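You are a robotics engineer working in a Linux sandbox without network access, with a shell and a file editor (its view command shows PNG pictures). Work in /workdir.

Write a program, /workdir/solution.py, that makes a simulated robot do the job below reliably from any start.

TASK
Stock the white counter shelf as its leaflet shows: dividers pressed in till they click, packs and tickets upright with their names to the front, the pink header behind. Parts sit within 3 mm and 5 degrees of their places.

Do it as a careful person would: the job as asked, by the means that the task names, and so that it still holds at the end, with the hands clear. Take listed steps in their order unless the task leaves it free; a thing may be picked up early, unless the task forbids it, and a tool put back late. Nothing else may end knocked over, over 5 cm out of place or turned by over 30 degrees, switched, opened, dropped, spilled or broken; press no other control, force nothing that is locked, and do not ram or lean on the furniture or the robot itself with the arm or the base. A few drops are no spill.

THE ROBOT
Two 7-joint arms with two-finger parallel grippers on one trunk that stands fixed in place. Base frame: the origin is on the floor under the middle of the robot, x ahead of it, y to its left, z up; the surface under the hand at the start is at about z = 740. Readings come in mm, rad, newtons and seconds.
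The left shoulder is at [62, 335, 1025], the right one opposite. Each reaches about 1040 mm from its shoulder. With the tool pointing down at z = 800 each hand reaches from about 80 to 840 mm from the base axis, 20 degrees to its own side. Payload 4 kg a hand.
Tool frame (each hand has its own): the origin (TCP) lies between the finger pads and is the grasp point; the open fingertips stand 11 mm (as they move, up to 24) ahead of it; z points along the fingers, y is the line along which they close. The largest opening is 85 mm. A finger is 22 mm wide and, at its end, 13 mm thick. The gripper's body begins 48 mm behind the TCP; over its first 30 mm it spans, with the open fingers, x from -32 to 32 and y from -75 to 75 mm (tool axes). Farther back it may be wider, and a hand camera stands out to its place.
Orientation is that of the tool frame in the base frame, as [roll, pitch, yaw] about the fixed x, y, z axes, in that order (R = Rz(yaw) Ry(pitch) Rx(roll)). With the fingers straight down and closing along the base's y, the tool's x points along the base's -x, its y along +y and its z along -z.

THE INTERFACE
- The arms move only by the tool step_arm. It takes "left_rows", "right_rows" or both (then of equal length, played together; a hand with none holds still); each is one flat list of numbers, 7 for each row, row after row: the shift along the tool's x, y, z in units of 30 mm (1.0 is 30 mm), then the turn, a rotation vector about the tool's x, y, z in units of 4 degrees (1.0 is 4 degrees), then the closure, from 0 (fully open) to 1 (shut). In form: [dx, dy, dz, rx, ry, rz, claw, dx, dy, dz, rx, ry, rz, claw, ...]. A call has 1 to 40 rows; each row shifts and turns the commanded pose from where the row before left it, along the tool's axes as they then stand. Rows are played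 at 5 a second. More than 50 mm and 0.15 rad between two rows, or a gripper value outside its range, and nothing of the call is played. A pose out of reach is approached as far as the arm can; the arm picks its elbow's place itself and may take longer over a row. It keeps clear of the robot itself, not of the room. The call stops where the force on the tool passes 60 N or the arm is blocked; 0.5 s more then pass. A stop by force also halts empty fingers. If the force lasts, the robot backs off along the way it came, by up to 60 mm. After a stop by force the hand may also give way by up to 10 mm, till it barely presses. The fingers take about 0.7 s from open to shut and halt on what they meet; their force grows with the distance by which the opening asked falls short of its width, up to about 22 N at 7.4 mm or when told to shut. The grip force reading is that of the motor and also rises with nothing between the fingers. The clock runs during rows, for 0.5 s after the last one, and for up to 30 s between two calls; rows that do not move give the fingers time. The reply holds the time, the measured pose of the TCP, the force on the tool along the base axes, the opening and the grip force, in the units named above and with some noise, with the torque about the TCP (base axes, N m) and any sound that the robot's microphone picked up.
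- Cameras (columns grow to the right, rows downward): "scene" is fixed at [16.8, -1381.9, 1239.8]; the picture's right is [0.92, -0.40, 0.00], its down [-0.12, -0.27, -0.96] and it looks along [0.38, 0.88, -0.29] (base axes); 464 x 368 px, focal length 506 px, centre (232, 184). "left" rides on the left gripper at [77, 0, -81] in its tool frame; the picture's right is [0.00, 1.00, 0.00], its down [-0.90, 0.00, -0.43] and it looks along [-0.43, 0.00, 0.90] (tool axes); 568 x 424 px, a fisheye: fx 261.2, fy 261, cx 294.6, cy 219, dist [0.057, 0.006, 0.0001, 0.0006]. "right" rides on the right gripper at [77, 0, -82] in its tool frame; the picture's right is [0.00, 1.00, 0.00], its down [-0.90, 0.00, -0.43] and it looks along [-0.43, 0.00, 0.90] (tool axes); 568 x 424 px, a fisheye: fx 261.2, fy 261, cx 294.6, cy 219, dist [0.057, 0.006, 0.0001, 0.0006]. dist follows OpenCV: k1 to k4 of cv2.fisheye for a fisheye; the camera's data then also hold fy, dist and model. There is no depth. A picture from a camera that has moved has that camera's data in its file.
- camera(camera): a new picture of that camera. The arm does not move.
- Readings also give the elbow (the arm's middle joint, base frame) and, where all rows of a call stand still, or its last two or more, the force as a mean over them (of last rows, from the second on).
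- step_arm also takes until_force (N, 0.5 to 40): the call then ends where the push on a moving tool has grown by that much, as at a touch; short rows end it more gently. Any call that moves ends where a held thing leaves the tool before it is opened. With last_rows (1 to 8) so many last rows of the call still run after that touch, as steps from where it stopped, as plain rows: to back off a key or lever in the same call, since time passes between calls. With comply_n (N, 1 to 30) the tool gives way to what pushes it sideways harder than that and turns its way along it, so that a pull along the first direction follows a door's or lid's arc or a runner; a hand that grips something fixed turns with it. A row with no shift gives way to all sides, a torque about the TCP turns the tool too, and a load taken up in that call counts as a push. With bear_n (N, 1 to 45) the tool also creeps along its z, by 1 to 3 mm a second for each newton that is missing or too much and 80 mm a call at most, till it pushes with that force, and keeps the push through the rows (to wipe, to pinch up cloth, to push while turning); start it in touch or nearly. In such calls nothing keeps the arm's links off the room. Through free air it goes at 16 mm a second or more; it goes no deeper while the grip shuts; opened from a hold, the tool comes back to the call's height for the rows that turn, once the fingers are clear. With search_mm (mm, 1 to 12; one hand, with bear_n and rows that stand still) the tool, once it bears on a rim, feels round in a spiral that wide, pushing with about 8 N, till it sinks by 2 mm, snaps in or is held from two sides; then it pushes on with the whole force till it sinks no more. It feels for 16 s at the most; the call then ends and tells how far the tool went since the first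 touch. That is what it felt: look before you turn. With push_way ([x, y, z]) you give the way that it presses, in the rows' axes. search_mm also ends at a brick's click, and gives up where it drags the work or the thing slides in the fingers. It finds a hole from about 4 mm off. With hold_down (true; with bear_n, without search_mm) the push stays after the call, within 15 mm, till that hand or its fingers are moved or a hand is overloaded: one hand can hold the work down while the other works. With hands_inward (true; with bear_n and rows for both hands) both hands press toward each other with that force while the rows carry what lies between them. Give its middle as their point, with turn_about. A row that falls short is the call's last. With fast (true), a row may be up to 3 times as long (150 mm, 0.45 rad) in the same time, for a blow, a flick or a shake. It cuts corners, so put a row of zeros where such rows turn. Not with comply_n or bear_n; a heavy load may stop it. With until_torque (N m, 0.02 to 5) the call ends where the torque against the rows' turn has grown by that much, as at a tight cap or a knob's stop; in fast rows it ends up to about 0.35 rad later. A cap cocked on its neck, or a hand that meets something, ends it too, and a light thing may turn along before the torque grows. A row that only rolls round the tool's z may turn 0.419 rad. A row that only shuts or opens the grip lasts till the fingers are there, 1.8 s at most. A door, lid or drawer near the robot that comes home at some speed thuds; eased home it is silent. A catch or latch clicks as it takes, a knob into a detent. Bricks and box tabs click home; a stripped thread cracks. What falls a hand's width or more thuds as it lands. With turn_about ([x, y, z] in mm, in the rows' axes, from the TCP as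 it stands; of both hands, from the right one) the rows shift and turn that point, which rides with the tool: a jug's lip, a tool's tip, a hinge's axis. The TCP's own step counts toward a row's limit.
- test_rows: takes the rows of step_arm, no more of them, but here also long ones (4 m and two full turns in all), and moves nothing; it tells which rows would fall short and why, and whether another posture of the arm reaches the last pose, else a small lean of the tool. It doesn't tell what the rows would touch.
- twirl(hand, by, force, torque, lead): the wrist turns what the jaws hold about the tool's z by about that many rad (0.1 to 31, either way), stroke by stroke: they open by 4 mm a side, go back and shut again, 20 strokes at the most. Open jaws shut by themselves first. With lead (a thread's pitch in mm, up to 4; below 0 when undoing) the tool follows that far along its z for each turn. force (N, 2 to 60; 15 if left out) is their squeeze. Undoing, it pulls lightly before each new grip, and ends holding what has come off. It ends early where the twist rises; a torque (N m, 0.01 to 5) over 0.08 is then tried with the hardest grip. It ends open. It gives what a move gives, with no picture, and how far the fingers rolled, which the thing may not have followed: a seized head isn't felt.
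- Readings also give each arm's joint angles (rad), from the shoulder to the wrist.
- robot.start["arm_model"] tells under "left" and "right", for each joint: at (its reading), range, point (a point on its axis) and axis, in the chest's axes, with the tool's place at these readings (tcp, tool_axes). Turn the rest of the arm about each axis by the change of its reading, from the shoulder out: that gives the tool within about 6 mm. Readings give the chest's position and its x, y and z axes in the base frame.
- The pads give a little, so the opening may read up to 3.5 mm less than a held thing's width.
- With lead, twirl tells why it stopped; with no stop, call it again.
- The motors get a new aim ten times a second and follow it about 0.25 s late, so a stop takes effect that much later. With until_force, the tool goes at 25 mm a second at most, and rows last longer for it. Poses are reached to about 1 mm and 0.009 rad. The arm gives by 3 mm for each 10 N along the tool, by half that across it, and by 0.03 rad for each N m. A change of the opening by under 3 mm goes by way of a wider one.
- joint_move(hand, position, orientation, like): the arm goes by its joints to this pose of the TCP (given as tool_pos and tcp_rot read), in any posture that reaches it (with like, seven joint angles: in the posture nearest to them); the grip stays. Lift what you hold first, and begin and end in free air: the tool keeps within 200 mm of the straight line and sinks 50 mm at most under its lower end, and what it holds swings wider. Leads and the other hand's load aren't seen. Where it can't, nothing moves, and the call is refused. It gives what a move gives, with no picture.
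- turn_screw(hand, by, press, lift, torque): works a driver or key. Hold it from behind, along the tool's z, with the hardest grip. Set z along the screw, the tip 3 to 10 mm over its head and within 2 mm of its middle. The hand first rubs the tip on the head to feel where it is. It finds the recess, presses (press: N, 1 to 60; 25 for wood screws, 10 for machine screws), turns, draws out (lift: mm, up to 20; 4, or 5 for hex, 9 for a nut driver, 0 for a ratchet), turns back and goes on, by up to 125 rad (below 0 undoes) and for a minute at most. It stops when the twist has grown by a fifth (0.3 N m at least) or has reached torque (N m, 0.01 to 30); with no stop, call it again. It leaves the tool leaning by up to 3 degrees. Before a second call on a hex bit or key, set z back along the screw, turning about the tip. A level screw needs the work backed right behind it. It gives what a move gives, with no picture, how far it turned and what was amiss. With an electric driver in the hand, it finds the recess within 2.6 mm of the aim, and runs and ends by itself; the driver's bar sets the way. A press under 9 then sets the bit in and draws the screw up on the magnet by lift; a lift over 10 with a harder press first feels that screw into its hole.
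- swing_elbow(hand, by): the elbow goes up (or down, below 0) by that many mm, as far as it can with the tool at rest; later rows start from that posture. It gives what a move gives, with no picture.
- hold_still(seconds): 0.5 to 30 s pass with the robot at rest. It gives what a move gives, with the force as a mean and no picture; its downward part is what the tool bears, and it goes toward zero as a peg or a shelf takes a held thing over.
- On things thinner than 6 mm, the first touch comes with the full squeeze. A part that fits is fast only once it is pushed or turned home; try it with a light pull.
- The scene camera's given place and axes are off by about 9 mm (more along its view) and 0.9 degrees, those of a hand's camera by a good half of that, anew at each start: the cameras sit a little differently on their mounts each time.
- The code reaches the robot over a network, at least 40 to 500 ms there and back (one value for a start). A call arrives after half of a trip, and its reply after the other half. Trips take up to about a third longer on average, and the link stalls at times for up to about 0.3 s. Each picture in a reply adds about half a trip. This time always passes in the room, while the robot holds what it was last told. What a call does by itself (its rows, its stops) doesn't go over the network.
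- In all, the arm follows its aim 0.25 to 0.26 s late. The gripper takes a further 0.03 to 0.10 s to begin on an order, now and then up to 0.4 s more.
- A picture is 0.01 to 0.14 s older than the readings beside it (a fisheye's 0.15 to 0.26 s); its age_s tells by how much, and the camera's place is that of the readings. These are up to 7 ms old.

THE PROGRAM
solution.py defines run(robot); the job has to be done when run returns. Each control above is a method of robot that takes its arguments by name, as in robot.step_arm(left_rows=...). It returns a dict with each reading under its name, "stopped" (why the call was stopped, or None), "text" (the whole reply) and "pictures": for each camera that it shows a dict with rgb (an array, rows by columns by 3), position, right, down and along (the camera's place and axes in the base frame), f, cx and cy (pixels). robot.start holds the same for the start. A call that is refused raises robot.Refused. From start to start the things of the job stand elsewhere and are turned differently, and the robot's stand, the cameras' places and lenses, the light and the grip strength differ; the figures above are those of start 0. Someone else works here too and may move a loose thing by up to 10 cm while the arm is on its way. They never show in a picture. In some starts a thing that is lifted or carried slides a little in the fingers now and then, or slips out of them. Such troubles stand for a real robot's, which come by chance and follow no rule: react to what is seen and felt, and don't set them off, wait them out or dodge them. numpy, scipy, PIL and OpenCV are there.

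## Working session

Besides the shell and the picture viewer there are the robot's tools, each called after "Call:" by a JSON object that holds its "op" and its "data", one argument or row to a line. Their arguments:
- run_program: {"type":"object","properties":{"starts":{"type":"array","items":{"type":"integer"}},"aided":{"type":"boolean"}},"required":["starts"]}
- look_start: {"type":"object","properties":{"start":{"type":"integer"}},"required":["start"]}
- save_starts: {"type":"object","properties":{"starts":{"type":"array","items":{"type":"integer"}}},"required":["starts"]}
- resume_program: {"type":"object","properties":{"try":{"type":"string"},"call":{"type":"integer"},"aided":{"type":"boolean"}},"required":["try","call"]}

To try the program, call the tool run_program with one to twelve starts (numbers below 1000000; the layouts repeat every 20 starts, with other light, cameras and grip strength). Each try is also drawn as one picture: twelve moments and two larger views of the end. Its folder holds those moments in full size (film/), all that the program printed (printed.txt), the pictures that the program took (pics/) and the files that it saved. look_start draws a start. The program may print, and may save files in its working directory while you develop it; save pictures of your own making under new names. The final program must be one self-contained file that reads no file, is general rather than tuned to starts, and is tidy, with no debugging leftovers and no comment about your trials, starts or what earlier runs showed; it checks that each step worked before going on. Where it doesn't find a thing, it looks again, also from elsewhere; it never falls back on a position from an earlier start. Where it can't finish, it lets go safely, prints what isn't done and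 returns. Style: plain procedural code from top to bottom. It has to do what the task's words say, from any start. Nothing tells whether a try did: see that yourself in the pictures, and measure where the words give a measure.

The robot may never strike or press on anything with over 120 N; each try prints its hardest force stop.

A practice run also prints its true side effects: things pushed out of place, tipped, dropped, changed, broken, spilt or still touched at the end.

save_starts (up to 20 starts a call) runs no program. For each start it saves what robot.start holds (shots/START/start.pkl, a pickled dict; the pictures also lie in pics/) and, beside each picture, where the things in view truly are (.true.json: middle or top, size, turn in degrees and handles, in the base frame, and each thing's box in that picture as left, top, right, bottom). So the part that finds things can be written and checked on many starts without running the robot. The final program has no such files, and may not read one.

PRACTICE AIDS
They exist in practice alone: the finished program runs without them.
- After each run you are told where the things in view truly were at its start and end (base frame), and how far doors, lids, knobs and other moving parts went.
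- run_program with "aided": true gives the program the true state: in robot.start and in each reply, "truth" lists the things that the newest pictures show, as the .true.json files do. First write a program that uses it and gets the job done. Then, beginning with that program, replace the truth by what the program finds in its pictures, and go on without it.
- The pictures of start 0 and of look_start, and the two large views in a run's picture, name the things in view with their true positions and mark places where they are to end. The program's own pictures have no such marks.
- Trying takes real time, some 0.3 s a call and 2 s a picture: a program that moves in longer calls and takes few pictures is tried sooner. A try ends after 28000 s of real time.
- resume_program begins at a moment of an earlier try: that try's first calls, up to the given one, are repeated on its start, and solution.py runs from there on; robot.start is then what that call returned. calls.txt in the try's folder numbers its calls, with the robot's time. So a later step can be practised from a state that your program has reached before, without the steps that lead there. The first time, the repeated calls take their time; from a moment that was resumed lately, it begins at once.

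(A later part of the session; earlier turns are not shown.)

```bash
cd /workdir; cat dev/p2_see.py
```

```text
# Shapes. A box is its lowest and its highest corner. The shelf's frame lies on the table under the
# middle of its lanes, a part's frame in its middle; x is the width, y points to the back, z up.

TABLE = 740.0
LANES = {'white': -144.0, 'yellow': -48.0, 'blue': 48.0, 'black': 144.0}
CORNERS = np.array([[x, y, z] for x in (0, 1) for y in (0, 1) for z in (0, 1)])


def box(x0, x1, y0, y1, z0, z1):
    return np.array([[x0, y0, z0], [x1, y1, z1]], float)


def centred(*size):
    return np.outer([-0.5, 0.5], size)


def grown(b, by):
    return b + np.outer([-1, 1], np.ones(3) * by)


def corners(b):
    return b[0] + CORNERS * (b[1] - b[0])


def lattice(b, step):
    """Points that fill a box up to its faces."""
    axes = [np.linspace(low, high, int(np.ceil((high - low) / step)) + 1) for low, high in b.T]
    return np.stack(np.meshgrid(*axes), -1).reshape(-1, 3)


def frame_of(b, step):
    """Points along a box's twelve edges."""
    points = lattice(b, step)
    return points[(np.isclose(points, b[0]) | np.isclose(points, b[1])).sum(1) >= 2]


def pillow():
    """Points on a pack: a box with round edges and slightly bulging sides."""
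    half, radius = np.array([37.3, 21.6, 35.7]), 9.5
    p = np.sin(lattice(centred(2, 2, 2), 0.17) * np.pi / 2)
    p = p[abs(p).max(1) > 0.999] * half
    core = np.clip(p, radius - half, half - radius)
    p = core + radius * unit(p - core)
    return p * (1 - (p / half) ** 2 @ [[0, 0.035, 0], [0.04, 0, 0], [0, 0.075, 0]])


def blade():
    arc = np.radians(np.arange(0, 91, 18))
    side = np.r_[[[59, -18]], np.c_[48 + 11 * np.cos(arc), 15 + 11 * np.sin(arc)]]
    return np.array([[x, sign * y, z] for x in (-1.5, 1.5) for sign in (-1, 1) for y, z in side])


SHELF_WALLS = [box(-196, 196, -80.5, 73.5, 0, 10), box(-196, 196, -66.5, -62.5, 0, 28),
               box(-196, -192, -66.5, 62.5, 0, 60), box(192, 196, -66.5, 62.5, 0, 60),
               box(-196, 196, 62.5, 73.5, 0, 75), box(-93.7, 93.7, 62.5, 73.5, 0, 91)]
SHELF_WALLS += [box(u - 31.4, u + 31.4, -79.9, -70.1, 0, 22) for u in LANES.values()]
SHELF_SLOTS = [box(-91.2, 91.2, 64.8, 71.2, 75, 91)]
SHELF_SLOTS += [box(u - 28.8, u + 28.8, -77.3, -72.7, 11, 22) for u in LANES.values()]
SHELF_BOXES = SHELF_WALLS + [box(-192, 192, -62.5, 62.5, 0, 20)]

SIZE = {'divider': (12, 123, 52), 'pack': (84, 44, 71.5), 'ticket': (56, 3, 36), 'header': (180, 4, 62)}
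PIECES = {'divider': [blade(), corners(box(-6, 6, -61.5, 61.5, -26, -18))],
          'pack': [pillow()],
          'ticket': [corners(centred(*SIZE['ticket']))],
          'header': [corners(centred(*SIZE['header']))],
          'shelf': [corners(b) for b in SHELF_BOXES]}
BOXES = {kind: [np.array([p.min(0), p.max(0)]) for p in pieces] for kind, pieces in PIECES.items()}
BOXES.update({'pack': [centred(*SIZE['pack'])], 'table': [box(-2000, 2000, -2000, 2000, -50, 0)],
              'leaflet': [box(-210, 210, -3, 6, z, z + 39) for z in range(0, 310, 39)],
              'ticket rack': [box(-31.5, 31.5, -5, 5, -26, -6), box(-52, 52, -18, 18, -26, -18)],
              'header rack': [box(-93, 93, -5.5, 5.5, -39, -15), box(-106, 106, -18, 18, -39, -31)]})
CORE = {'divider': (5, 120, 52), 'pack': (72, 41, 68), 'ticket': (56, 3, 36), 'header': (180, 4, 62),
        'shelf': (392, 150, 56)}
STRIPE = np.array([[-34, -15.6, 34.7], [34, -15.6, 34.7], [34, -9.8, 35.7], [-34, -9.8, 35.7]])
CHANCE = np.random.default_rng(0)
SEEDS = 9000


def fingertip(width):
    """How far the fingertips stand ahead of the TCP at this opening."""
    return 24.3 - 57 * (1 - np.sqrt(1 - ((width / 2 - 6) / 57) ** 2))


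def gripper_boxes(width):
    """Boxes in the tool frame that hold the fingers, their links and the gripper's body."""
    w, tip = width / 2, fingertip(width)
    side = [box(-11, 11, w, w + 13, tip - 20, tip), box(-11, 11, w, w + 16, tip - 40, tip - 20),
            box(-14, 14, w, w + 32, tip - 58, tip - 40), box(-20, 20, 0.6 * w, w + 10, tip - 75, tip - 45),
            box(-20, 20, 12, 72, -100, tip - 66)]
    return side + [b[::-1] * [0, -1, 0] + b * [1, 0, 1] for b in side] + [box(-38, 38, -45, 45, -150, -72)]


# Pictures. Colours are told apart by log(R/G), log(G/B) and log brightness, all taken against the
# table's wood; each shade has a middle and a spread.

SHADES = [('wood', (0, 0, 0), (0.06, 0.08, 0.45)), ('wood', (0.12, 0.12, -0.8), (0.06, 0.1, 0.45)),
          ('white', (-0.22, -0.35, 0.55), (0.08, 0.08, 0.35)), ('white', (-0.2, -0.32, -0.02), (0.08, 0.08, 0.22)),
          ('black', (-0.2, -0.32, -0.88), (0.1, 0.1, 0.32)), ('black', (-0.07, -0.12, -1.25), (0.08, 0.11, 0.33)),
          ('blue', (-0.66, -0.63, 0.15), (0.14, 0.09, 0.5)), ('yellow', (-0.1, 0.38, 0.2), (0.05, 0.14, 0.5)),
          ('pink', (0.55, -0.62, 0.1), (0.22, 0.13, 0.5)), ('teal', (-0.7, -0.28, -0.1), (0.2, 0.07, 0.5)),
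          ('orange', (0.2, 0.03, 0.25), (0.06, 0.1, 0.35)), ('ochre', (0.04, 0.39, 0.05), (0.04, 0.12, 0.4))]
GREYS = ['white', 'black']
STRIPES = {'white': 'orange', 'yellow': 'ochre', 'blue': 'white', 'black': 'teal'}


def tones(picture):
    r, g, b = np.log(cv2.GaussianBlur(picture['rgb'].astype(np.float32), (0, 0), 0.6) + 6).transpose(2, 0, 1)
    return np.dstack([r - g, g - b, (r + g + b) / 3])


def look(hand):
    picture = robot.camera(camera=hand)['pictures'][hand]
    pose = shift(*picture['position'])
    pose[:3, :3] = Rotation.from_matrix(np.c_[picture['right'], picture['down'], picture['along']]).as_matrix()
    view = {'hand': hand, 'pose': pose, 'picture': picture, 'tool': tool(hand), 'opening': opening(hand)}
    tone = tones(picture)
    if hand not in wood_tone:
        wood_tone[hand] = np.median(tone[(abs(tone[..., :2] - [0.28, 0.42]) < [0.2, 0.24]).all(2)], 0)
    odds = {}
    for colour, middle, spread in SHADES:
        distance = (((tone - np.float32(wood_tone[hand] + middle)) / np.float32(spread)) ** 2).sum(2)
        odds[colour] = odds.get(colour, 0) + (1 + distance / 6) ** -5
    total = sum(odds.values())
    view['shares'] = {colour: (255 * odd / total).astype(np.uint8) for colour, odd in odds.items()}
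    return view


def share(view, colours):
    """For each pixel, how likely it is to be of one of these colours."""
    return sum(view['shares'][colour].astype(np.float32) for colour in colours) / 255


def eye(view):
    return view['pose'] @ mount[view['hand']]


def project(view, points, camera=None):
    picture = view['picture']
    p = apply(inv(eye(view) if camera is None else camera), points)
    r = np.hypot(p[..., 0], p[..., 1]) + 1e-9
    angle = np.arctan2(r, p[..., 2])
    scale = angle * np.polyval([*picture['dist'][::-1], 1], angle ** 2) / r
    return p[..., :2] * scale[..., None] * [picture['f'], picture['fy']] + [picture['cx'] - 0.5, picture['cy'] - 0.5]


def sample(image, pixels, mode=cv2.INTER_LINEAR):
    return cv2.remap(image, pixels.astype(np.float32), None, mode)


def crosses(points, origins, boxes):
    """Which of the segments from the points to the origins pass through a box."""
    way = origins - points + 1e-9
    hit = np.zeros(way.shape[:-1], bool)
    for low, high in boxes:
        a, b = (low - points) / way, (high - points) / way
        enter, leave = np.minimum(a, b).max(-1), np.maximum(a, b).min(-1)
        hit |= (leave > np.maximum(enter, 0)) & (enter < 1)
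    return hit


def hidden(points, origin, pose, boxes, margin):
    return crosses(apply(inv(pose), points), apply(inv(pose), origin), [grown(b, margin) for b in boxes])


def cover(mask, view, pose, boxes):
    """Clears the pixels of the mask in which these boxes appear."""
    for b in boxes:
        pixels = project(view, apply(pose, frame_of(b, 25)))
        cv2.fillConvexPoly(mask, cv2.convexHull(np.round(pixels).astype(np.int32)), 0)


def clear_pixels(view):
    """A mask of the pixels that show neither the gripper nor the dark rim of the lens."""
    if 'clear' not in view:
        picture = view['picture']
        mask = np.zeros(picture['rgb'].shape[:2], np.uint8)
        cv2.circle(mask, (round(picture['cx']), round(picture['cy'])), round(1.12 * picture['f']), 1, -1)
        cover(mask, view, view['tool'], gripper_boxes(view['opening']))
        view['clear'] = cv2.erode(mask, np.ones((5, 5), np.uint8), borderValue=0)
    return view['clear']


# Fitting shapes to the edges in pictures.

def along_ring(ring, step):
    """Points along a closed chain of corners, each with the chain's direction there."""
    ways = np.roll(ring, -1, 0) - ring
    lengths = norm(ways, axis=1) + 1e-9
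    ends = np.cumsum(lengths)
    s = np.arange(step / 2, ends[-1], step)
    k = np.searchsorted(ends, s)
    ways = ways[k] / lengths[k, None]
    return ring[k] + (s - ends[k] + lengths[k])[:, None] * ways, ways


def outline(kind, origin, step):
    """Points on a shape's outline as seen from the origin, with the shape to their left."""
    found = []
    for i, piece in enumerate(PIECES[kind]):
        rays = piece - origin
        ahead = (rays / norm(rays, axis=1, keepdims=True)).mean(0)
        first = np.cross(ahead, np.eye(3)[abs(ahead).argmin()])
        flat = rays @ np.c_[first, np.cross(ahead, first)] / (rays @ ahead).clip(1e-3)[:, None]
        hull = cv2.convexHull(flat.astype(np.float32), clockwise=True, returnPoints=False)[:, 0]
        points, ways = along_ring(piece[hull], step)
        outward = np.cross(points - origin, ways)
        beside = points + 0.7 * outward / (norm(outward, axis=1, keepdims=True) + 1e-9)
        free = ~crosses(origin + 9 * (beside - origin), origin, BOXES[kind][:i] + BOXES[kind][i + 1:])
        found.append((points[free], ways[free]))
    return tuple(np.concatenate(a) for a in zip(*found))


def shelf_rims(origin):
    """Points on those upper edges of the shelf that show from the origin, with the top face to their left."""
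    rims = [along_ring(corners(b)[[3, 7, 5, 1]], 5) for b in SHELF_SLOTS]
    for b in SHELF_WALLS:
        points, ways = along_ring(corners(b)[[1, 5, 7, 3]], 5)
        beside = points + np.cross(ways, [0, 0, 1]) - [0, 0, 0.5]
        free = ~crosses(beside, beside + 0.01, SHELF_BOXES)
        rims.append((points[free], ways[free]))
    points, ways = (np.concatenate(a) for a in zip(*rims))
    shown = ~crosses(points, origin, [grown(b, -0.25) for b in SHELF_BOXES])
    return points[shown], ways[shown]


def find_edges(view, image, pose, points, ways, reach):
    """Looks across each predicted edge point for the picture's edge; in a one-channel image, for a rising one.

    Gives the points for which one was found, their edge pixels, the directions across them, and how
    many points were in view."""
    pixels = project(view, apply(pose, points))
    along = project(view, apply(pose, points + ways)) - pixels
    along /= norm(along, axis=1, keepdims=True) + 1e-9
    across = along[:, ::-1] * [1, -1]
    steps = np.arange(-4 * reach - 2, 4 * reach + 3) / 4
    lines = pixels[:, None] + steps[:, None] * across[:, None]
    if not len(lines):
        return points, pixels, across, 0
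    values = sum(sample(image, lines + k * along[:, None], cv2.INTER_CUBIC) for k in (-1, 0, 1)) / 3
    change = values[:, 4:] - values[:, :-4]
    strength = change if image.ndim == 2 else norm(change, axis=2) / np.sqrt(3)
    k = strength[:, 1:-1].argmax(1) + 1
    before, peak, after = (strength[np.arange(len(k)), k + i] for i in (-1, 0, 1))
    offset = steps[k + 2] + 0.125 * (before - after) / (before - 2 * peak + after - 1e-9)
    seen = sample(clear_pixels(view), lines, cv2.INTER_NEAREST).all(1)
    found = seen & (peak > 4) & (peak > before) & (peak >= after)
    return points[found], (pixels + offset[:, None] * across)[found], across[found], seen.sum()


def solve(errors, start, give, scale):
    """Robust least squares; give tells how far each unknown may be expected to lie from zero."""
    x, free = np.array(start, float), np.flatnonzero(give)
    prior = (0.7 / np.asarray(give, float)[free]) ** 2
    for _ in range(4):
        e = errors(x)
        J = np.array([(errors(x + 1e-5 * d) - e) / 1e-5 for d in np.eye(len(x))[free]]).T
        weighted = J.T / (1 + (e / scale) ** 2)
        x[free] -= np.linalg.solve(weighted @ J + np.diag(prior), weighted @ e + prior * x[free])
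    return x, errors(x)


def edge_errors(matches, pose, mounted=None):
    return np.concatenate([((project(view, apply(pose, points), mounted if mounted is None else view['pose'] @ mounted) - pixels)
                            * across).sum(1) for view, points, pixels, across, _ in matches])


def in_the_way(view, points, others):
    """Which of the points lie behind one of the other things, or next to its outline."""
    origin = eye(view)[:3, 3]
    blocked = np.zeros(len(points), bool)
    for other in others:
        if norm(other['pose'][:2, 3] - points[:, :2], axis=1).min(initial=1e9) < 320:
            blocked |= hidden(points + 2 * unit(origin - points), origin, other['pose'], BOXES[other['kind']], 1.0)
    return blocked


def fit_shelf(views, guess, others=(), calibrate=False, doubt=30.0):
    """Fits the shelf's pose, known to within doubt, to one hand's views; with calibrate, also how that camera sits.

    The outline against the wood gives the rough fit, the rims the fine one."""
    hand, x = views[0]['hand'], np.zeros(12)
    mounted = mount[hand]
    give = np.r_[np.multiply([1, 1, 0, 0, 0, 0.004], doubt), np.multiply([3, 3, 5, 0.007, 0.007, 0.007], calibrate)]
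    for rough, reach in ((True, 20), (True, 10), (True, 5), (False, 3), (False, 3), (False, 2), (False, 1.5)):
        pose, matches = guess @ twist(x), []
        for view in views:
            origin = apply(inv(pose), eye(view)[:3, 3])
            if rough:
                points, ways = outline('shelf', origin, 4)
                image = -20 * share(view, ['wood'])
            else:
                points, ways = shelf_rims(origin)
                image = view['picture']['rgb'][..., 2].astype(np.float32)
            shown = ~in_the_way(view, apply(pose, points), others)
            matches.append((view, *find_edges(view, image, pose, points[shown], ways[shown], reach)))
        if sum(len(match[1]) for match in matches) < 30:
            return guess, 0.0
        x, e = solve(lambda x: edge_errors(matches, guess @ twist(x), mounted @ twist(x[6:])), x, give, 0.25 * reach)
        mount[hand] = mounted @ twist(x[6:])
        for view in views * calibrate:
            view.pop('clear', None)
    return guess @ twist(x), (abs(e) < 1).sum() / sum(match[-1] for match in matches)


def colours_of(part):
    """The colours that a part's body may show in the light or in the shade, its own first."""
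    shown = {'ticket': list(LANES), 'divider': GREYS}.get(part['kind'], [part['colour']])
    return sorted(shown, key=lambda colour: colour != part['colour'])


def likeness(view, colours):
    """As share; but in front of the shelf, white tells nothing of a part whose own colour is another."""
    beside = np.ones(view['picture']['rgb'].shape[:2], np.uint8)
    if 'white' in colours[1:]:
        cover(beside, view, shelf['pose'], SHELF_BOXES)
    return share(view, colours) - share(view, ['white']) * (1 - beside)


def crease(kind, origin):
    """Points on the edge where a card's face meets its top; it lies close to the outline and is easily taken for it."""
    half = np.divide(SIZE[kind], 2)
    edge = lattice(box(-1, 1, 1, 1, 1, 1) * half * [1, np.sign(origin[1]), 1], 2.5)
    shown = np.full(len(edge), origin[2] > half[2] and abs(origin[1]) > 0.2 * norm(origin))
    return edge[shown], np.tile([1.0, 0, 0], (shown.sum(), 1))


def fit_part(part, views, guess, give, others=(), within=12, about=None):
    """Fits a part's outline to the views, from within so many pixels: first to its colour, then to edges of any kind.

    Give is its freedom along and about the base's axes, or those of about. Gives the pose and the share of
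    the outline that lies on an edge."""
    about = shift(*guess[:3, 3]) if about is None else about
    x, rest = np.zeros(6), inv(about) @ guess
    stripe = [STRIPES[part['colour']]] if part['kind'] == 'pack' else []
    for reach in [reach for reach in (12, 7, 4.5, 4, 3, 2, 1.5) if reach <= within]:
        pose, matches = about @ twist(x) @ rest, []
        for view in views:
            origin = apply(inv(pose), eye(view)[:3, 3])
            contours = [(*outline(part['kind'], origin, 2.5), colours_of(part) + stripe)]
            if stripe and unit(origin - STRIPE[0])[2] > 0.4:
                contours.append((*along_ring(STRIPE, 1.5), stripe))
            if within <= 2:
                contours.append((*crease(part['kind'], origin), None))
            for points, ways, colours in contours:
                shown = ~in_the_way(view, apply(pose, points), others)
                image = 20 * likeness(view, colours) if reach > 4 else view['picture']['rgb'].astype(np.float32)
                matches.append((view, *find_edges(view, image, pose, points[shown], ways[shown], reach)))
        if sum(len(match[1]) for match in matches) < 12:
            return guess, 0.0
        x, e = solve(lambda x: edge_errors(matches, about @ twist(x) @ rest), x, give, 0.3 * reach)
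    return about @ twist(x) @ rest, (abs(e) < 1).sum() / sum(match[-1] for match in matches)


# Searching by colour. A pose scores by how much more of the colour lies inside its outline than around it.

def colour_maps(colours, views, others):
    """For each view where these colours are, and which pixels count: not those of known things of such colour."""
    maps = []
    for view in views:
        counts = clear_pixels(view).copy()
        for other in others:
            if other['colour'] in (colours[:1] if other['kind'] == 'shelf' else colours + ['mixed']):
                cover(counts, view, other['pose'], [grown(b, 1.5) for b in BOXES[other['kind']]])
        maps.append((view, np.dstack([likeness(view, colours) * counts, counts])))
    return maps


def mean_colour(maps, poses, points, half=None):
    """The colour's mean at these points for each pose, and in how many views they show.

    With half, the points lie on the edges of a box of that half size, and only its outline counts."""
    placed = points @ poses[:, :3, :3].transpose(0, 2, 1) + poses[:, None, :3, 3]
    total = np.zeros((len(poses), 2))
    for view, image in maps:
        values = sample(image, project(view, placed))
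        if half is not None:
            origin = np.einsum('nij,ni->nj', poses[:, :3, :3], eye(view)[:3, 3] - poses[:, :3, 3])
            facing = np.isclose(abs(points), half) & (np.sign(points) * origin[:, None] > half)
            values *= (facing.sum(2) == 1)[..., None]
        total += values.mean(1)
    return total[:, 0] / (total[:, 1] + 1e-6), total[:, 1]


def contrast(maps, kind, poses):
    core = centred(*CORE[kind])
    step = max(CORE[kind]) / 4
    inside, shown = mean_colour(maps, poses, lattice(core * 0.88, step))
    around, _ = mean_colour(maps, poses, frame_of(grown(core, 5), step), core[1] + 5)
    return (inside - around) * np.minimum(1, shown / min(2.0, 0.7 * len(maps)))


def jiggled(poses, reach, loose):
    """The poses, each moved at random over the table; if loose, also up and down and out of level."""
    steps = CHANCE.normal(size=(len(poses), 6)) * reach * np.array([1, 1, loose, loose / 40, loose / 40, 1 / 40])
    moved = poses.copy()
    moved[:, :3, 3] += steps[:, :3]
    moved[:, :3, :3] = Rotation.from_rotvec(steps[:, 3:]).as_matrix() @ poses[:, :3, :3]
    return moved


def search(kind, maps, spots, rests, loose=False, count=4):
    """The best matching poses, with their scores, among these ways to rest on these spots."""
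    seeds = []
    for height in {round(rest[2, 3], 1) for rest in rests}:
        centres = np.array([shift(x, y, z + height) for x, y, z in spots])
        colour, shown = mean_colour(maps, centres, corners(centred(2, 2, 2)))
        around, _ = mean_colour(maps, centres, frame_of(centred(1.4, 1.4, 0) * max(CORE[kind]), max(CORE[kind]) / 2))
        likely = np.argsort((around / 2 - colour) * np.minimum(1, shown / min(2.0, 0.7 * len(maps))))[:SEEDS // len(rests)]
        seeds += [centres[likely] @ shift(z=-height) @ rest for rest in rests if round(rest[2, 3], 1) == height]
    seeds = np.concatenate(seeds)
    scores, found = contrast(maps, kind, seeds), []
    for _ in range(count):
        pose = seeds[scores.argmax()]
        scores[(norm(seeds[:, :3, 3] - pose[:3, 3], axis=1) < 20) & (abs(seeds[:, :3, :3] * pose[:3, :3]).sum(1).min(1) > 0.8)] = -1
        for reach in (5, 3.5, 2.5, 1.5, 1):
            tries = np.r_[pose[None], jiggled(np.tile(pose, (80, 1, 1)), reach, loose)]
            score = contrast(maps, kind, tries)
            pose = tries[score.argmax()]
        found.append((score.max(), pose))
    return sorted(found, key=lambda item: -item[0])


def stripe_scores(part, views, poses):
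    """How much more of its stripe's colour a pack has on the stripe than beside it, in each of these similar poses."""
    above = [view for view in views if unit(apply(inv(poses[0]), eye(view)[:3, 3]) - STRIPE[0])[2] > 0.25]
    maps = colour_maps([STRIPES[part['colour']]], above, [])
    line = lattice(box(-30, 30, -14, -11.5, 35.3, 35.3), 2.5)
    return mean_colour(maps, poses, line)[0] - mean_colour(maps, poses @ shift(y=8), line)[0]


def faces(kind, pose, views):
    """The tones of a card's printed face in each view that shows it, the best first. The header has two such faces."""
    width, thickness, height = SIZE[kind]
    x, z = np.meshgrid(np.linspace(-0.43, 0.43, 49) * width, np.linspace(0.42, -0.14, 21) * height)
    found = []
    for view, side in product(views, [pose, pose @ turn('z', 180)][:1 + (kind == 'header')]):
        origin = apply(inv(side), eye(view)[:3, 3])
        pixels = project(view, apply(side, np.dstack([x, np.full_like(x, -thickness / 2), z])))
        if unit(origin)[1] < -0.2 and sample(clear_pixels(view), pixels, cv2.INTER_NEAREST).mean() > 0.85:
            found.append((origin[1] / norm(origin) ** 3, sample(tones(view['picture']), pixels)))
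    return [face for _, face in sorted(found, key=lambda item: item[0])]


def print_match(card, pose, views, unseen=0.0):
    """How well the print that a card shows in this pose agrees with the print that it showed in its rack."""
    prints = [cv2.GaussianBlur(face[..., 2], (0, 0), 1.2) - cv2.GaussianBlur(face[..., 2], (0, 0), 6)
              for face in [card['face']] + faces(card['kind'], pose, views)]
    return max((cv2.matchTemplate(seen, prints[0][2:-2, 2:-2], cv2.TM_CCOEFF_NORMED).max() for seen in prints[1:]), default=unseen)
```

```bash
cd /workdir; cat dev/p3_room.py dev/p4_find.py
```

```text
# The room as far as it is known. Each thing has a kind, a colour and a pose. A part also gets a place,
# and while it is carried, the hand and its pose in that hand's tool frame.

shelf = {'kind': 'shelf', 'colour': 'white'}
fixtures = [{'kind': 'table', 'colour': 'wood', 'pose': shift(z=TABLE)}]
parts = []
work_area = np.zeros((2, 3))
PARKED = {'right': pointing_down(380, -480, 1020, -60), 'left': pointing_down(330, 430, 1020, 55)}
MAP_ORIGIN, MAP_CELL, MAP_SIZE = np.array([0, -900]), 3.0, (350, 600)
CARRY_HEIGHT, CARRY_GAP = 40.0, 18.0


def name(part):
    return part['kind'] if part['kind'] == 'divider' else f"{part['colour']} {part['kind']}"


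def places_of(part):
    """The places that the leaflet shows for such a part, in the shelf's frame, in the order of filling."""
    u = LANES.get(part['colour'])
    return {'divider': [(96, 0, 37), (0, 0, 37), (-96, 0, 37)], 'pack': [(u, 29, 55.75), (u, -29, 55.75)],
            'ticket': [(u, -75, 29)], 'header': [(0, 68, 106)]}[part['kind']]


def all_but(part=None):
    return [thing for thing in fixtures + parts if thing is not part and not thing.get('lost')]


def box_corners(kind, pose):
    return apply(pose, np.concatenate([corners(b) for b in BOXES[kind]]))


def bottom(kind, pose):
    return box_corners(kind, pose)[:, 2].min()


@lru_cache
def gripper_points(width):
    camera, wrist = box(38, 100, -28, 28, -125, -68), box(-46, 46, -46, 46, -330, -150)
    return np.concatenate([lattice(b, 6 if b[1, 2] > -50 else 16) for b in gripper_boxes(width) + [camera, wrist]])


def clearance(points, things):
    """How near the points come to any of the things, of which none counts as thinner than 9 mm; below zero inside one."""
    nearest = 60.0
    for thing in things:
        local = apply(inv(thing['pose']), points)
        low, high = local.min(0), local.max(0)
        for b in BOXES[thing['kind']]:
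            b = grown(b, (9 - b[1] + b[0]).clip(0) / 2)
            if np.maximum(b[0] - high, low - b[1]).max() < nearest:
                beyond = np.maximum(b[0] - local, local - b[1])
                nearest = min(nearest, (norm(beyond.clip(0), axis=1) + beyond.max(1).clip(max=0)).min())
    return nearest


def room_for(width, poses, things):
    return min(clearance(apply(T, gripper_points(round(width))), things) for T in poses)


def travel(hand, goal):
    """Takes the empty hand to the goal, above everything and, where the leaflet is in the way, in front of it."""
    if hand in wound_up:
        unwind(hand)
    here, width = tool(hand), asked_opening[hand]
    if max(apart(here, goal)) < 15:
        return move(hand, goal)
    tallest = max([TABLE + 92] + [box_corners(part['kind'], part['pose'])[:, 2].max() for part in parts])
    ends = [shift(z=max(0, tallest + 15 - apply(T, gripper_points(round(width)))[:, 2].min())) @ T for T in (here, goal)]
    for back in (0, 60, 120):
        stops = [ends[0]] + [shift(-back) @ T for T in ends if back] + [ends[1]]
        if room_for(width, way_through(hand, stops, 45)[2::2] + ends, [f for f in fixtures if f['kind'] == 'leaflet']) > 5:
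            break
    else:
        stops = ends
    move(hand, *stops, goal)


def unwind(hand):
    """An arm that has fallen short or passed a part over may have turned its wrist or elbow the other way round."""
    wound_up.remove(hand)
    with suppress(Mishap):
        travel(hand, PARKED[hand])
    take_posture(hand, PARKED[hand])


def make_way_for(hand):
    """Parks the other hand."""
    other = HANDS[1 - HANDS.index(hand)]
    if apart(tool(other), PARKED[other])[0] > 20:
        travel(other, PARKED[other])


def map_cells(points):
    return np.clip(np.round((points[..., :2] - MAP_ORIGIN) / MAP_CELL).astype(np.int32), 0, np.subtract(MAP_SIZE, 1))


def skyline(things):
    """A map of how high the things stand above the table."""
    heights = np.zeros(MAP_SIZE, np.float32)
    blocks = [apply(thing['pose'], corners(b)) for thing in things for b in BOXES[thing['kind']]]
    for block in sorted(blocks, key=lambda block: block[:, 2].max()):
        cv2.fillConvexPoly(heights, cv2.convexHull(map_cells(block)[:, ::-1].copy()), block[:, 2].max() - TABLE)
    return heights


def beneath(heights, footprint, margin):
    """The map of the greatest height under a footprint, for each place of its origin."""
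    cells = np.round(footprint[:, 1::-1] / MAP_CELL).astype(np.int32)
    pad = round(margin / MAP_CELL)
    half = abs(cells).max() + pad
    kernel = np.zeros((2 * half + 1,) * 2, np.uint8)
    cv2.fillConvexPoly(kernel, cv2.convexHull(cells + half), 1)
    return cv2.dilate(heights, cv2.dilate(kernel, cv2.getStructuringElement(cv2.MORPH_ELLIPSE, (2 * pad + 1,) * 2)))


def route(part, goal):
    """Poses of the tool that bring the held part to the goal, round things rather than high over them.

    The way has two straight legs; the part is turned where they meet."""
    kind, hand, held = part['kind'], part['hand'], part['held']
    ends = tool(hand) @ held, goal
    load = np.r_[box_corners(kind, np.eye(4)), apply(inv(held), corners(centred(22, opening(hand) + 26, 0)))]
    heights = skyline(all_but(part))
    bends = np.r_[[T[:3, 3] for T in ends], lattice(work_area, 15)]
    cost, levels = 0, []
    for T in ends:
        line = T[:3, 3] + np.linspace(0, 1, 120)[:, None, None] * (bends - T[:3, 3])
        under = beneath(heights, load @ T[:3, :3].T, 4)[tuple(map_cells(line).T)].max(1)
        levels.append(np.maximum(under + CARRY_GAP, CARRY_HEIGHT))
        there = np.tile(T @ inv(held), (len(bends), 1, 1))
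        there[:, :2, 3] += (bends - T[:3, 3])[:, :2]
        cost = cost + (norm((bends - T[:3, 3])[:, :2], axis=1) + 30) * levels[-1] + 1e6 * ~in_reach(hand, there)
    swept = np.concatenate([apply(turn('z', angle), load @ T[:3, :3].T) for T in ends for angle in range(0, 360, 15)])
    if apart(*ends)[1] > 3:
        levels.append(np.maximum(beneath(heights, swept, 6)[tuple(map_cells(bends).T)] + CARRY_GAP, levels[1]))
    best = (cost + 150 * levels[-1]).argmin()
    first, second, turning = (levels[i][best] for i in (0, 1, -1))
    stops = [(0, ends[0][:3, 3], first), (0, bends[best], first), (0, bends[best], turning), (1, bends[best], turning),
             (1, bends[best], second), (1, goal[:3, 3], second)]
    poses = []
    for end, (x, y, _), level in stops:
        T = ends[end]
        pose = shift(x - T[0, 3], y - T[1, 3], TABLE + level - bottom(kind, T)) @ T @ inv(held)
        if not poses or max(apart(pose, poses[-1])) > 0.5:
            poses.append(pose)
    note('route', name(part), bends[best][:2], first, turning, second)
    return poses + [goal @ inv(held)]


# Finding things.

READY = {'left': pointing_down(450, 250, 1020, 20), 'right': pointing_down(450, -230, 1020, -20)}
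HALF_TURN = turn('z', 180)
ON_THE_LEVEL, ANY_WAY = [10, 10, 0, 0, 0, 0.2], [10, 10, 10, 0.2, 0.2, 0.2]
IN_RACKS = ('ticket', 'header')

# Places to look from, as x and y from the shelf, height above the table and heading.
SHELF_VIEWS = {'left': [(0, 130, 150, 10), (0, 150, 160, 90), (-50, 170, 170, 180)],
               'right': [(0, -110, 150, -20), (0, 90, 150, 0), (-20, 100, 150, -90), (-50, 0, 170, -180), (0, -130, 160, -90)]}
# Parts of the table: the hand that looks, the area from the shelf, what may stand there, and the views.
AREAS = [('left', box(-200, 230, 180, 520, 0, 0), 'pack',
          [(0, 420, 200, 90), (90, 330, 200, 30), (-60, 350, 200, 30), (-40, 250, 200, 270)]),
         ('right', box(-200, 230, -500, -180, 0, 0), 'pack',
          [(-40, -260, 200, -270), (0, -450, 200, -90), (110, -350, 200, -30), (-60, -330, 200, -30)]),
         ('right', box(-290, -100, -460, -200, 0, 0), 'header',
          [(-230, -320, 170, -30), (-190, -290, 170, -140), (-190, -340, 170, -180)]),
         ('right', box(-290, -100, -190, 120, 0, 0), 'divider',
          [(-180, 70, 150, -270), (-180, -150, 150, -90), (-180, -30, 150, -20)]),
         ('right', box(-290, -130, 20, 360, 0, 0), 'ticket',
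          [(-220, 70, 120, 0), (-220, 170, 120, 0), (-220, 270, 120, 0)])]
STOCK = [('pack', colour) for colour in LANES] * 2 + [('header', 'pink')] + [('ticket', 'mixed')] * 4 + [('divider', 'black')] * 3


def view_from(hand, x, y, height, yaw):
    """A picture from this place, or from as near to it as the arm and the things around allow."""
    T = pointing_down(x, y, TABLE + height, yaw)
    for _ in range(40):
        excess = wrist_turn(hand, T) - np.clip(wrist_turn(hand, T), 4 - WRIST_RANGE, WRIST_RANGE - 4)
        T = T @ turn('z', excess)
        if not reaches(hand, T):
            T = shift(*unit(T[:2, 3] - SHOULDER[hand][:2]) * (12 if extension(hand, T) < 400 else -12)) @ T
        elif room_for(asked_opening[hand], [T], all_but()) < 15:
            T = shift(-8, 0, 12) @ T
        else:
            break
    with suppress(Mishap):
        travel(hand, T)
    return look(hand)


def views_by_shelf(hand, places, offset=(0, 0, 0)):
    make_way_for(hand)
    x, y = shelf['pose'][:2, 3]
    return [view_from(hand, *np.add((x + dx, y + dy, height), offset), yaw) for dx, dy, height, yaw in places]


def standing(kind, headings=range(0, 180, 12)):
    """Upright poses over the origin; tickets and the header stand on the floor of a rack."""
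    height = CORE[kind][2] / 2 if kind == 'shelf' else SIZE[kind][2] / 2 + 8 * (kind in IN_RACKS)
    return [turn('z', angle) @ shift(z=height) for angle in headings]


def lying(kind):
    """Poses over the origin in which a part lies that has fallen over."""
    sides = [turn(axis, 90) for axis in {'divider': 'y', 'pack': 'xy'}.get(kind, 'x')]
    return [turn('z', angle) @ shift(z=-bottom(kind, side)) @ side for side in sides for angle in range(0, 180, 12)]


def find_leaflet(views):
    """The leaflet leans back behind the shelf; its lower part shows as grey between wood."""
    spots = lattice(box(85, 175, -200, 200, 0, 0), 5) + shelf['pose'][:3, 3]
    poses = np.array([shift(*spot) for spot in spots]) @ turn('z', -90) @ turn('x', -30)
    maps = colour_maps(GREYS, views, [shelf])
    paper = [box(160, 202, 0, 0, 5, 60), box(0, 200, 0, 0, 3, 15)]
    around = [box(208, 250, 0, 0, 5, 60), box(0, 200, 0, 0, -15, -3)]
    scores = sum(sign * mean_colour(maps, poses, lattice(b, 8) * [side, 1, 1])[0]
                 for sign, boxes in ((1, paper), (-1, around)) for b in boxes for side in (-1, 1))
    note('leaflet', poses[scores.argmax()][:2, 3] - shelf['pose'][:2, 3], scores.max())
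    return {'kind': 'leaflet', 'colour': 'mixed', 'pose': shift(-5) @ poses[scores.argmax()]}


def find_shelf(hand, seen):
    """Measures the shelf's pose, and with it how this hand's camera sits; gives the views that served for it."""
    spots = lattice(box(350, 750, -400, 150, TABLE, TABLE), 12)
    for attempt in range(3):
        guesses = [shelf.get('pose')]
        if attempt or 'pose' not in shelf:
            found = search('shelf', colour_maps(['white'], seen, []), spots, standing('shelf', range(-130, -49, 10)), count=6)
            guesses = [shift(z=TABLE - pose[2, 3]) @ pose for _, pose in found]
            shelf['pose'] = guesses[0]
            fixtures[1:] = shelf, find_leaflet(seen)
        views = views_by_shelf(hand, SHELF_VIEWS[hand], (-15 * attempt, 0, 20 * attempt))
        for pose in guesses:
            for _ in range(2):
                pose, quality = fit_shelf(views, pose, calibrate=True)
            note('shelf', hand, pose[:2, 3], heading(pose), quality, mount[hand][:3, 3], 1000 * rotvec(mount[hand]))
            if quality > 0.74:
                shelf['pose'] = pose
                fixtures[1:] = shelf, find_leaflet(seen + views)
                return views
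            mount[hand] = np.eye(4)
        seen = seen + [view_from(hand, 430, y, 300, heading(READY[hand])) for y in (-200, 0)]
    raise Mishap('the shelf was not found')


def rack_for(part, pose):
    in_rack = part['kind'] in IN_RACKS and tilt(pose) < 10
    return [{'kind': part['kind'] + ' rack', 'colour': 'wood', 'pose': pose}] * int(in_rack)


def likely_side(part, views, pose):
    """Tells a part's sides apart: a pack's by its stripe, a card's by its print or by the way it stood and would topple."""
    if part['kind'] == 'pack':
        return stripe_scores(part, views, pose[None])[0]
    last = part.get('pose', shelf['pose'])
    toppled = unit((pose - last)[:3, 3] * [1, 1, 0]) + [0, 0, 1]
    score = (part['kind'] in IN_RACKS) * (0.3 * pose[:3, 0] @ last[:3, 0] + 0.1 * pose[:3, 2] @ toppled)
    return score + (3 * print_match(part, pose, views, unseen=0.35) if 'face' in part else 0)


def overlap(part, pose):
    """The share of the part that would lie inside other things in this pose; slots and grooves may hold some of it."""
    points = apply(pose, lattice(centred(*CORE[part['kind']]), 8))
    inside = {thing['kind']: False for thing in all_but(part)}
    for thing in all_but(part):
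        inside[thing['kind']] |= hidden(points, points + 0.01, thing['pose'], BOXES[thing['kind']], -2)
    return sum(max(0, mask.mean() - 0.4 * (kind in ('shelf', part['kind'] + ' rack'))) for kind, mask in inside.items())


def best_match(part, views, spots, rests, loose=False):
    """Searches for a part by its colour and fits its outline; gives how well it matches, and its pose."""
    others, fits = all_but(part), []
    for other in others:
        if other['kind'] in SIZE:
            spots = spots[(norm(spots[:, :2] - other['pose'][:2, 3], axis=1) > 25) | (spots[:, 2] > other['pose'][2, 3] + 20)]
    found = search(part['kind'], colour_maps(colours_of(part), views, others), spots, rests, loose)
    for score, pose in [(score, pose) for score, pose in found[:2] if score > found[0][0] - 0.15]:
        spun = pose @ twist(np.r_[0, 0, 0, np.pi * upward_axis(pose)])
        for guess in [pose, spun] + [pose @ HALF_TURN, spun @ HALF_TURN] * int(tilt(pose) > 45 and part['kind'] != 'divider'):
            fitted, quality = fit_part(part, views, guess, ANY_WAY if loose else ON_THE_LEVEL, others + rack_for(part, guess))
            quality *= max(0, 1 - 2.5 * overlap(part, fitted)) * (clearance(fitted[None, :3, 3], others) > -2)
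            fits.append((score + quality + likely_side(part, views, fitted), score, quality, fitted))
    _, score, quality, pose = max(fits, key=lambda fit: fit[0])
    note('match', name(part), loose, pose[:3, 3], heading(pose), tilt(pose), score, quality, np.array([fit[0] for fit in fits]))
    return np.sqrt(max(0, score) * quality), pose


def find_standing(part, areas, margin):
    """Looks for a part where and how such parts stand at first; gives how well it matches, and its pose."""
    kind = part['kind']
    spread, step = (12, 6) if kind in IN_RACKS else (48, 12) if kind == 'divider' and not margin else (90, 12)
    rests = standing(kind, range(-90 - spread, -89 + spread, step))
    matches = [best_match(part, views, lattice(grown(area, [margin, margin, 0]) + shelf['pose'][:3, 3], 4 if kind == 'ticket' else 7), rests)
               for (_, area, there, _), views in zip(AREAS, areas) if there == kind]
    return max(matches, key=lambda match: match[0])


def read_cards(areas):
    """Notes what the tickets and the header look like, and gives the tickets their colours by comparing them."""
    for part, ((_, _, kind, _), views) in product(parts, zip(AREAS, areas)):
        if part['kind'] == kind and kind in IN_RACKS:
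            seen = faces(kind, part['pose'], views) or faces(kind, part['pose'], look_around(*part['pose'][:2, 3], 130))
            part['face'] = seen[0]
    tickets = [part for part in parts if part['kind'] == 'ticket']
    for colour, weights in (('yellow', [0, 1, 0]), ('blue', [-1, -1, 0]), ('white', [0, 0, 1]), ('black', [0, 0, -1])):
        tickets.sort(key=lambda ticket: ticket['face'].mean((0, 1)) @ weights)
        tickets.pop()['colour'] = colour


def survey():
    """Finds the shelf, the leaflet and all parts."""
    for hand, T in READY.items():
        asked_opening[hand], mount[hand] = FULL_OPENING, np.eye(4)
        take_posture(hand, T)
    overview = [look(hand) for hand in HANDS]
    from_left = find_shelf('left', overview)
    find_shelf('right', overview + from_left)
    mount['left'] = np.eye(4)
    for _ in range(2):
        _, quality = fit_shelf(from_left, shelf['pose'], calibrate=True, doubt=0.5)
    note('left again', quality, mount['left'][:3, 3], 1000 * rotvec(mount['left']))
    areas, missing = [[] for _ in AREAS], list(STOCK)
    for attempt, offset in enumerate([(0, 0, 0), (-40, 50, 40), (40, -50, 20)]):
        for (hand, _, kind, places), views in zip(AREAS, areas):
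            if kind in dict(missing):
                views += views_by_shelf(hand, places, offset)
        for kind, colour in list(missing):
            part = {'kind': kind, 'colour': colour, 'place': None, 'hand': None, 'done': False, 'mishaps': 0, 'blocked': []}
            match, part['pose'] = find_standing(part, areas, 40 * attempt)
            if match > 0.52 - 0.04 * attempt:
                missing.remove((kind, colour))
                parts.append(part)
                fixtures.extend(rack_for(part, part['pose']))
    if missing:
        raise Mishap('not found: ' + ', '.join(name({'kind': kind, 'colour': colour}) for kind, colour in missing))
    read_cards(areas)
    middles = np.array([thing['pose'][:3, 3] for thing in parts + [shelf]])
    work_area[:] = box(middles[:, 0].min() + 20, shelf['pose'][0, 3] + 70, middles[:, 1].min(), middles[:, 1].max(), TABLE, TABLE)


def look_around(x, y, height):
    """Pictures of a spot from four sides."""
    hand = 'right' if extension('right', pointing_down(x, y, TABLE + 140, 0)) < 700 else 'left'
    make_way_for(hand)
    set_opening(hand, FULL_OPENING)
    headings = bearing(hand, shift(x, y)) + np.array([45, 135, 225, 315])
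    if wrist_turn(hand, tool(hand)) > 0:
        headings = headings[::-1]
    return [view_from(hand, *apply(shift(x, y) @ turn('z', yaw), [-30, 0, 0])[:2], height, yaw) for yaw in headings]


def in_the_shelf(part, views):
    """At its place in the shelf a card is best known by its print, and a white pack by its stripe and its edges."""
    guess = shelf['pose'] @ shift(*part['place'])
    if part['kind'] in IN_RACKS:
        return print_match(part, guess, views), guess
    spots = np.array([guess @ shift(*spot) for spot in lattice(box(-9, 9, -70, 10, 0, 0), 2)])
    poses = np.concatenate([spots @ turn('z', angle) for angle in range(-24, 25, 4)])
    pose, quality = fit_part(part, views, poses[stripe_scores(part, views, poses).argmax()], ON_THE_LEVEL, all_but(part), within=4)
    note('white on white', pose[:3, 3], heading(pose), quality)
    return 0.9 * quality, pose


def find_near(part, views, middle, reach):
    """Looks for a part that may stand, lie or lean, on the table, in the shelf or on top of other things."""
    kind = part['kind']
    spots = lattice(box(-reach, reach, -reach, reach, TABLE, TABLE), 7) + [*middle, 0]
    spots = spots[(spots[:, :2] > work_area[0, :2] - [95, 145]).all(1)]
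    spots[:, 2] += np.minimum(skyline([shelf])[tuple(map_cells(spots).T)], 20)
    places = apply(shelf['pose'], places_of(part))
    level = best_match(part, views, np.r_[spots, places - standing(kind)[0][:3, 3]], standing(kind))
    if part['place'] and norm(places[0, :2] - middle) < 130 and (kind in IN_RACKS or part['colour'] == 'white'):
        level = max(level, in_the_shelf(part, views), key=lambda match: match[0])
    if kind == 'pack':
        level = max(level, best_match(part, views, spots, lying(kind)), key=lambda match: match[0])
    rise = np.outer(TABLE + skyline(all_but(part))[tuple(map_cells(spots).T)] - spots[:, 2], [0, 0, 1])
    raised = [(spots + fraction * rise)[(25 < rise[:, 2]) & (rise[:, 2] < 100)] for fraction in (0.5, 1)]
    loose = best_match(part, views, np.concatenate([spots, *raised]), standing(kind) + lying(kind), loose=True)
    if level[0] > loose[0] - 0.05:
        return level
    return loose[0], levelled(loose[1]) if tilt(loose[1]) < 3 else loose[1]


def knocked_neighbours(part, views, middle):
    """The loose parts round a spot that are no longer seen where they stood."""
    near = [other for other in parts if other is not part and not other['done'] and norm(other['pose'][:2, 3] - middle) < 125]
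    fits = [fit_part(other, views, other['pose'], ON_THE_LEVEL, all_but(other), within=3) for other in near]
    note('neighbours', [(name(o), round(q, 2), np.round(apart(T, o['pose']), 1).tolist()) for o, (T, q) in zip(near, fits)])
    return [other for other, (pose, quality) in zip(near, fits) if quality < 0.5 or max(apart(pose, other['pose'])) > 4]


def find_again(part):
    """Looks for a part that is not where it was, first near there and then farther off; it may have upset others."""
    middle = part['pose'][:2, 3]
    for height, reach in ((150, 130), (130, 50), (240, 280), (140, 50)):
        views = look_around(*middle, height)
        part['lost'] = True
        upset = knocked_neighbours(part, views, middle) if reach == 130 else []
        for other in upset:
            other['lost'] = True
        match, pose = find_near(part, views, middle, reach)
        note('again', name(part), pose[:3, 3], heading(pose), tilt(pose), match, truth_error(part, pose))
        found = match > (0.6 if reach > 50 else 0.5) and norm(pose[:2, 3] - middle) < 75
        middle = (pose if reach > 50 else part['pose'])[:2, 3]
        part.update(lost=False, pose=pose if found or match > 0.7 else part['pose'])
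        for other in upset:
            match, pose = find_near(other, views, other['pose'][:2, 3], 100)
            note('upset', name(other), pose[:3, 3], heading(pose), tilt(pose), match, truth_error(other, pose))
            other.update(lost=False, pose=pose if match > 0.55 else other['pose'])
        if found:
            return
    raise Mishap(f'the {name(part)} was not found')
```

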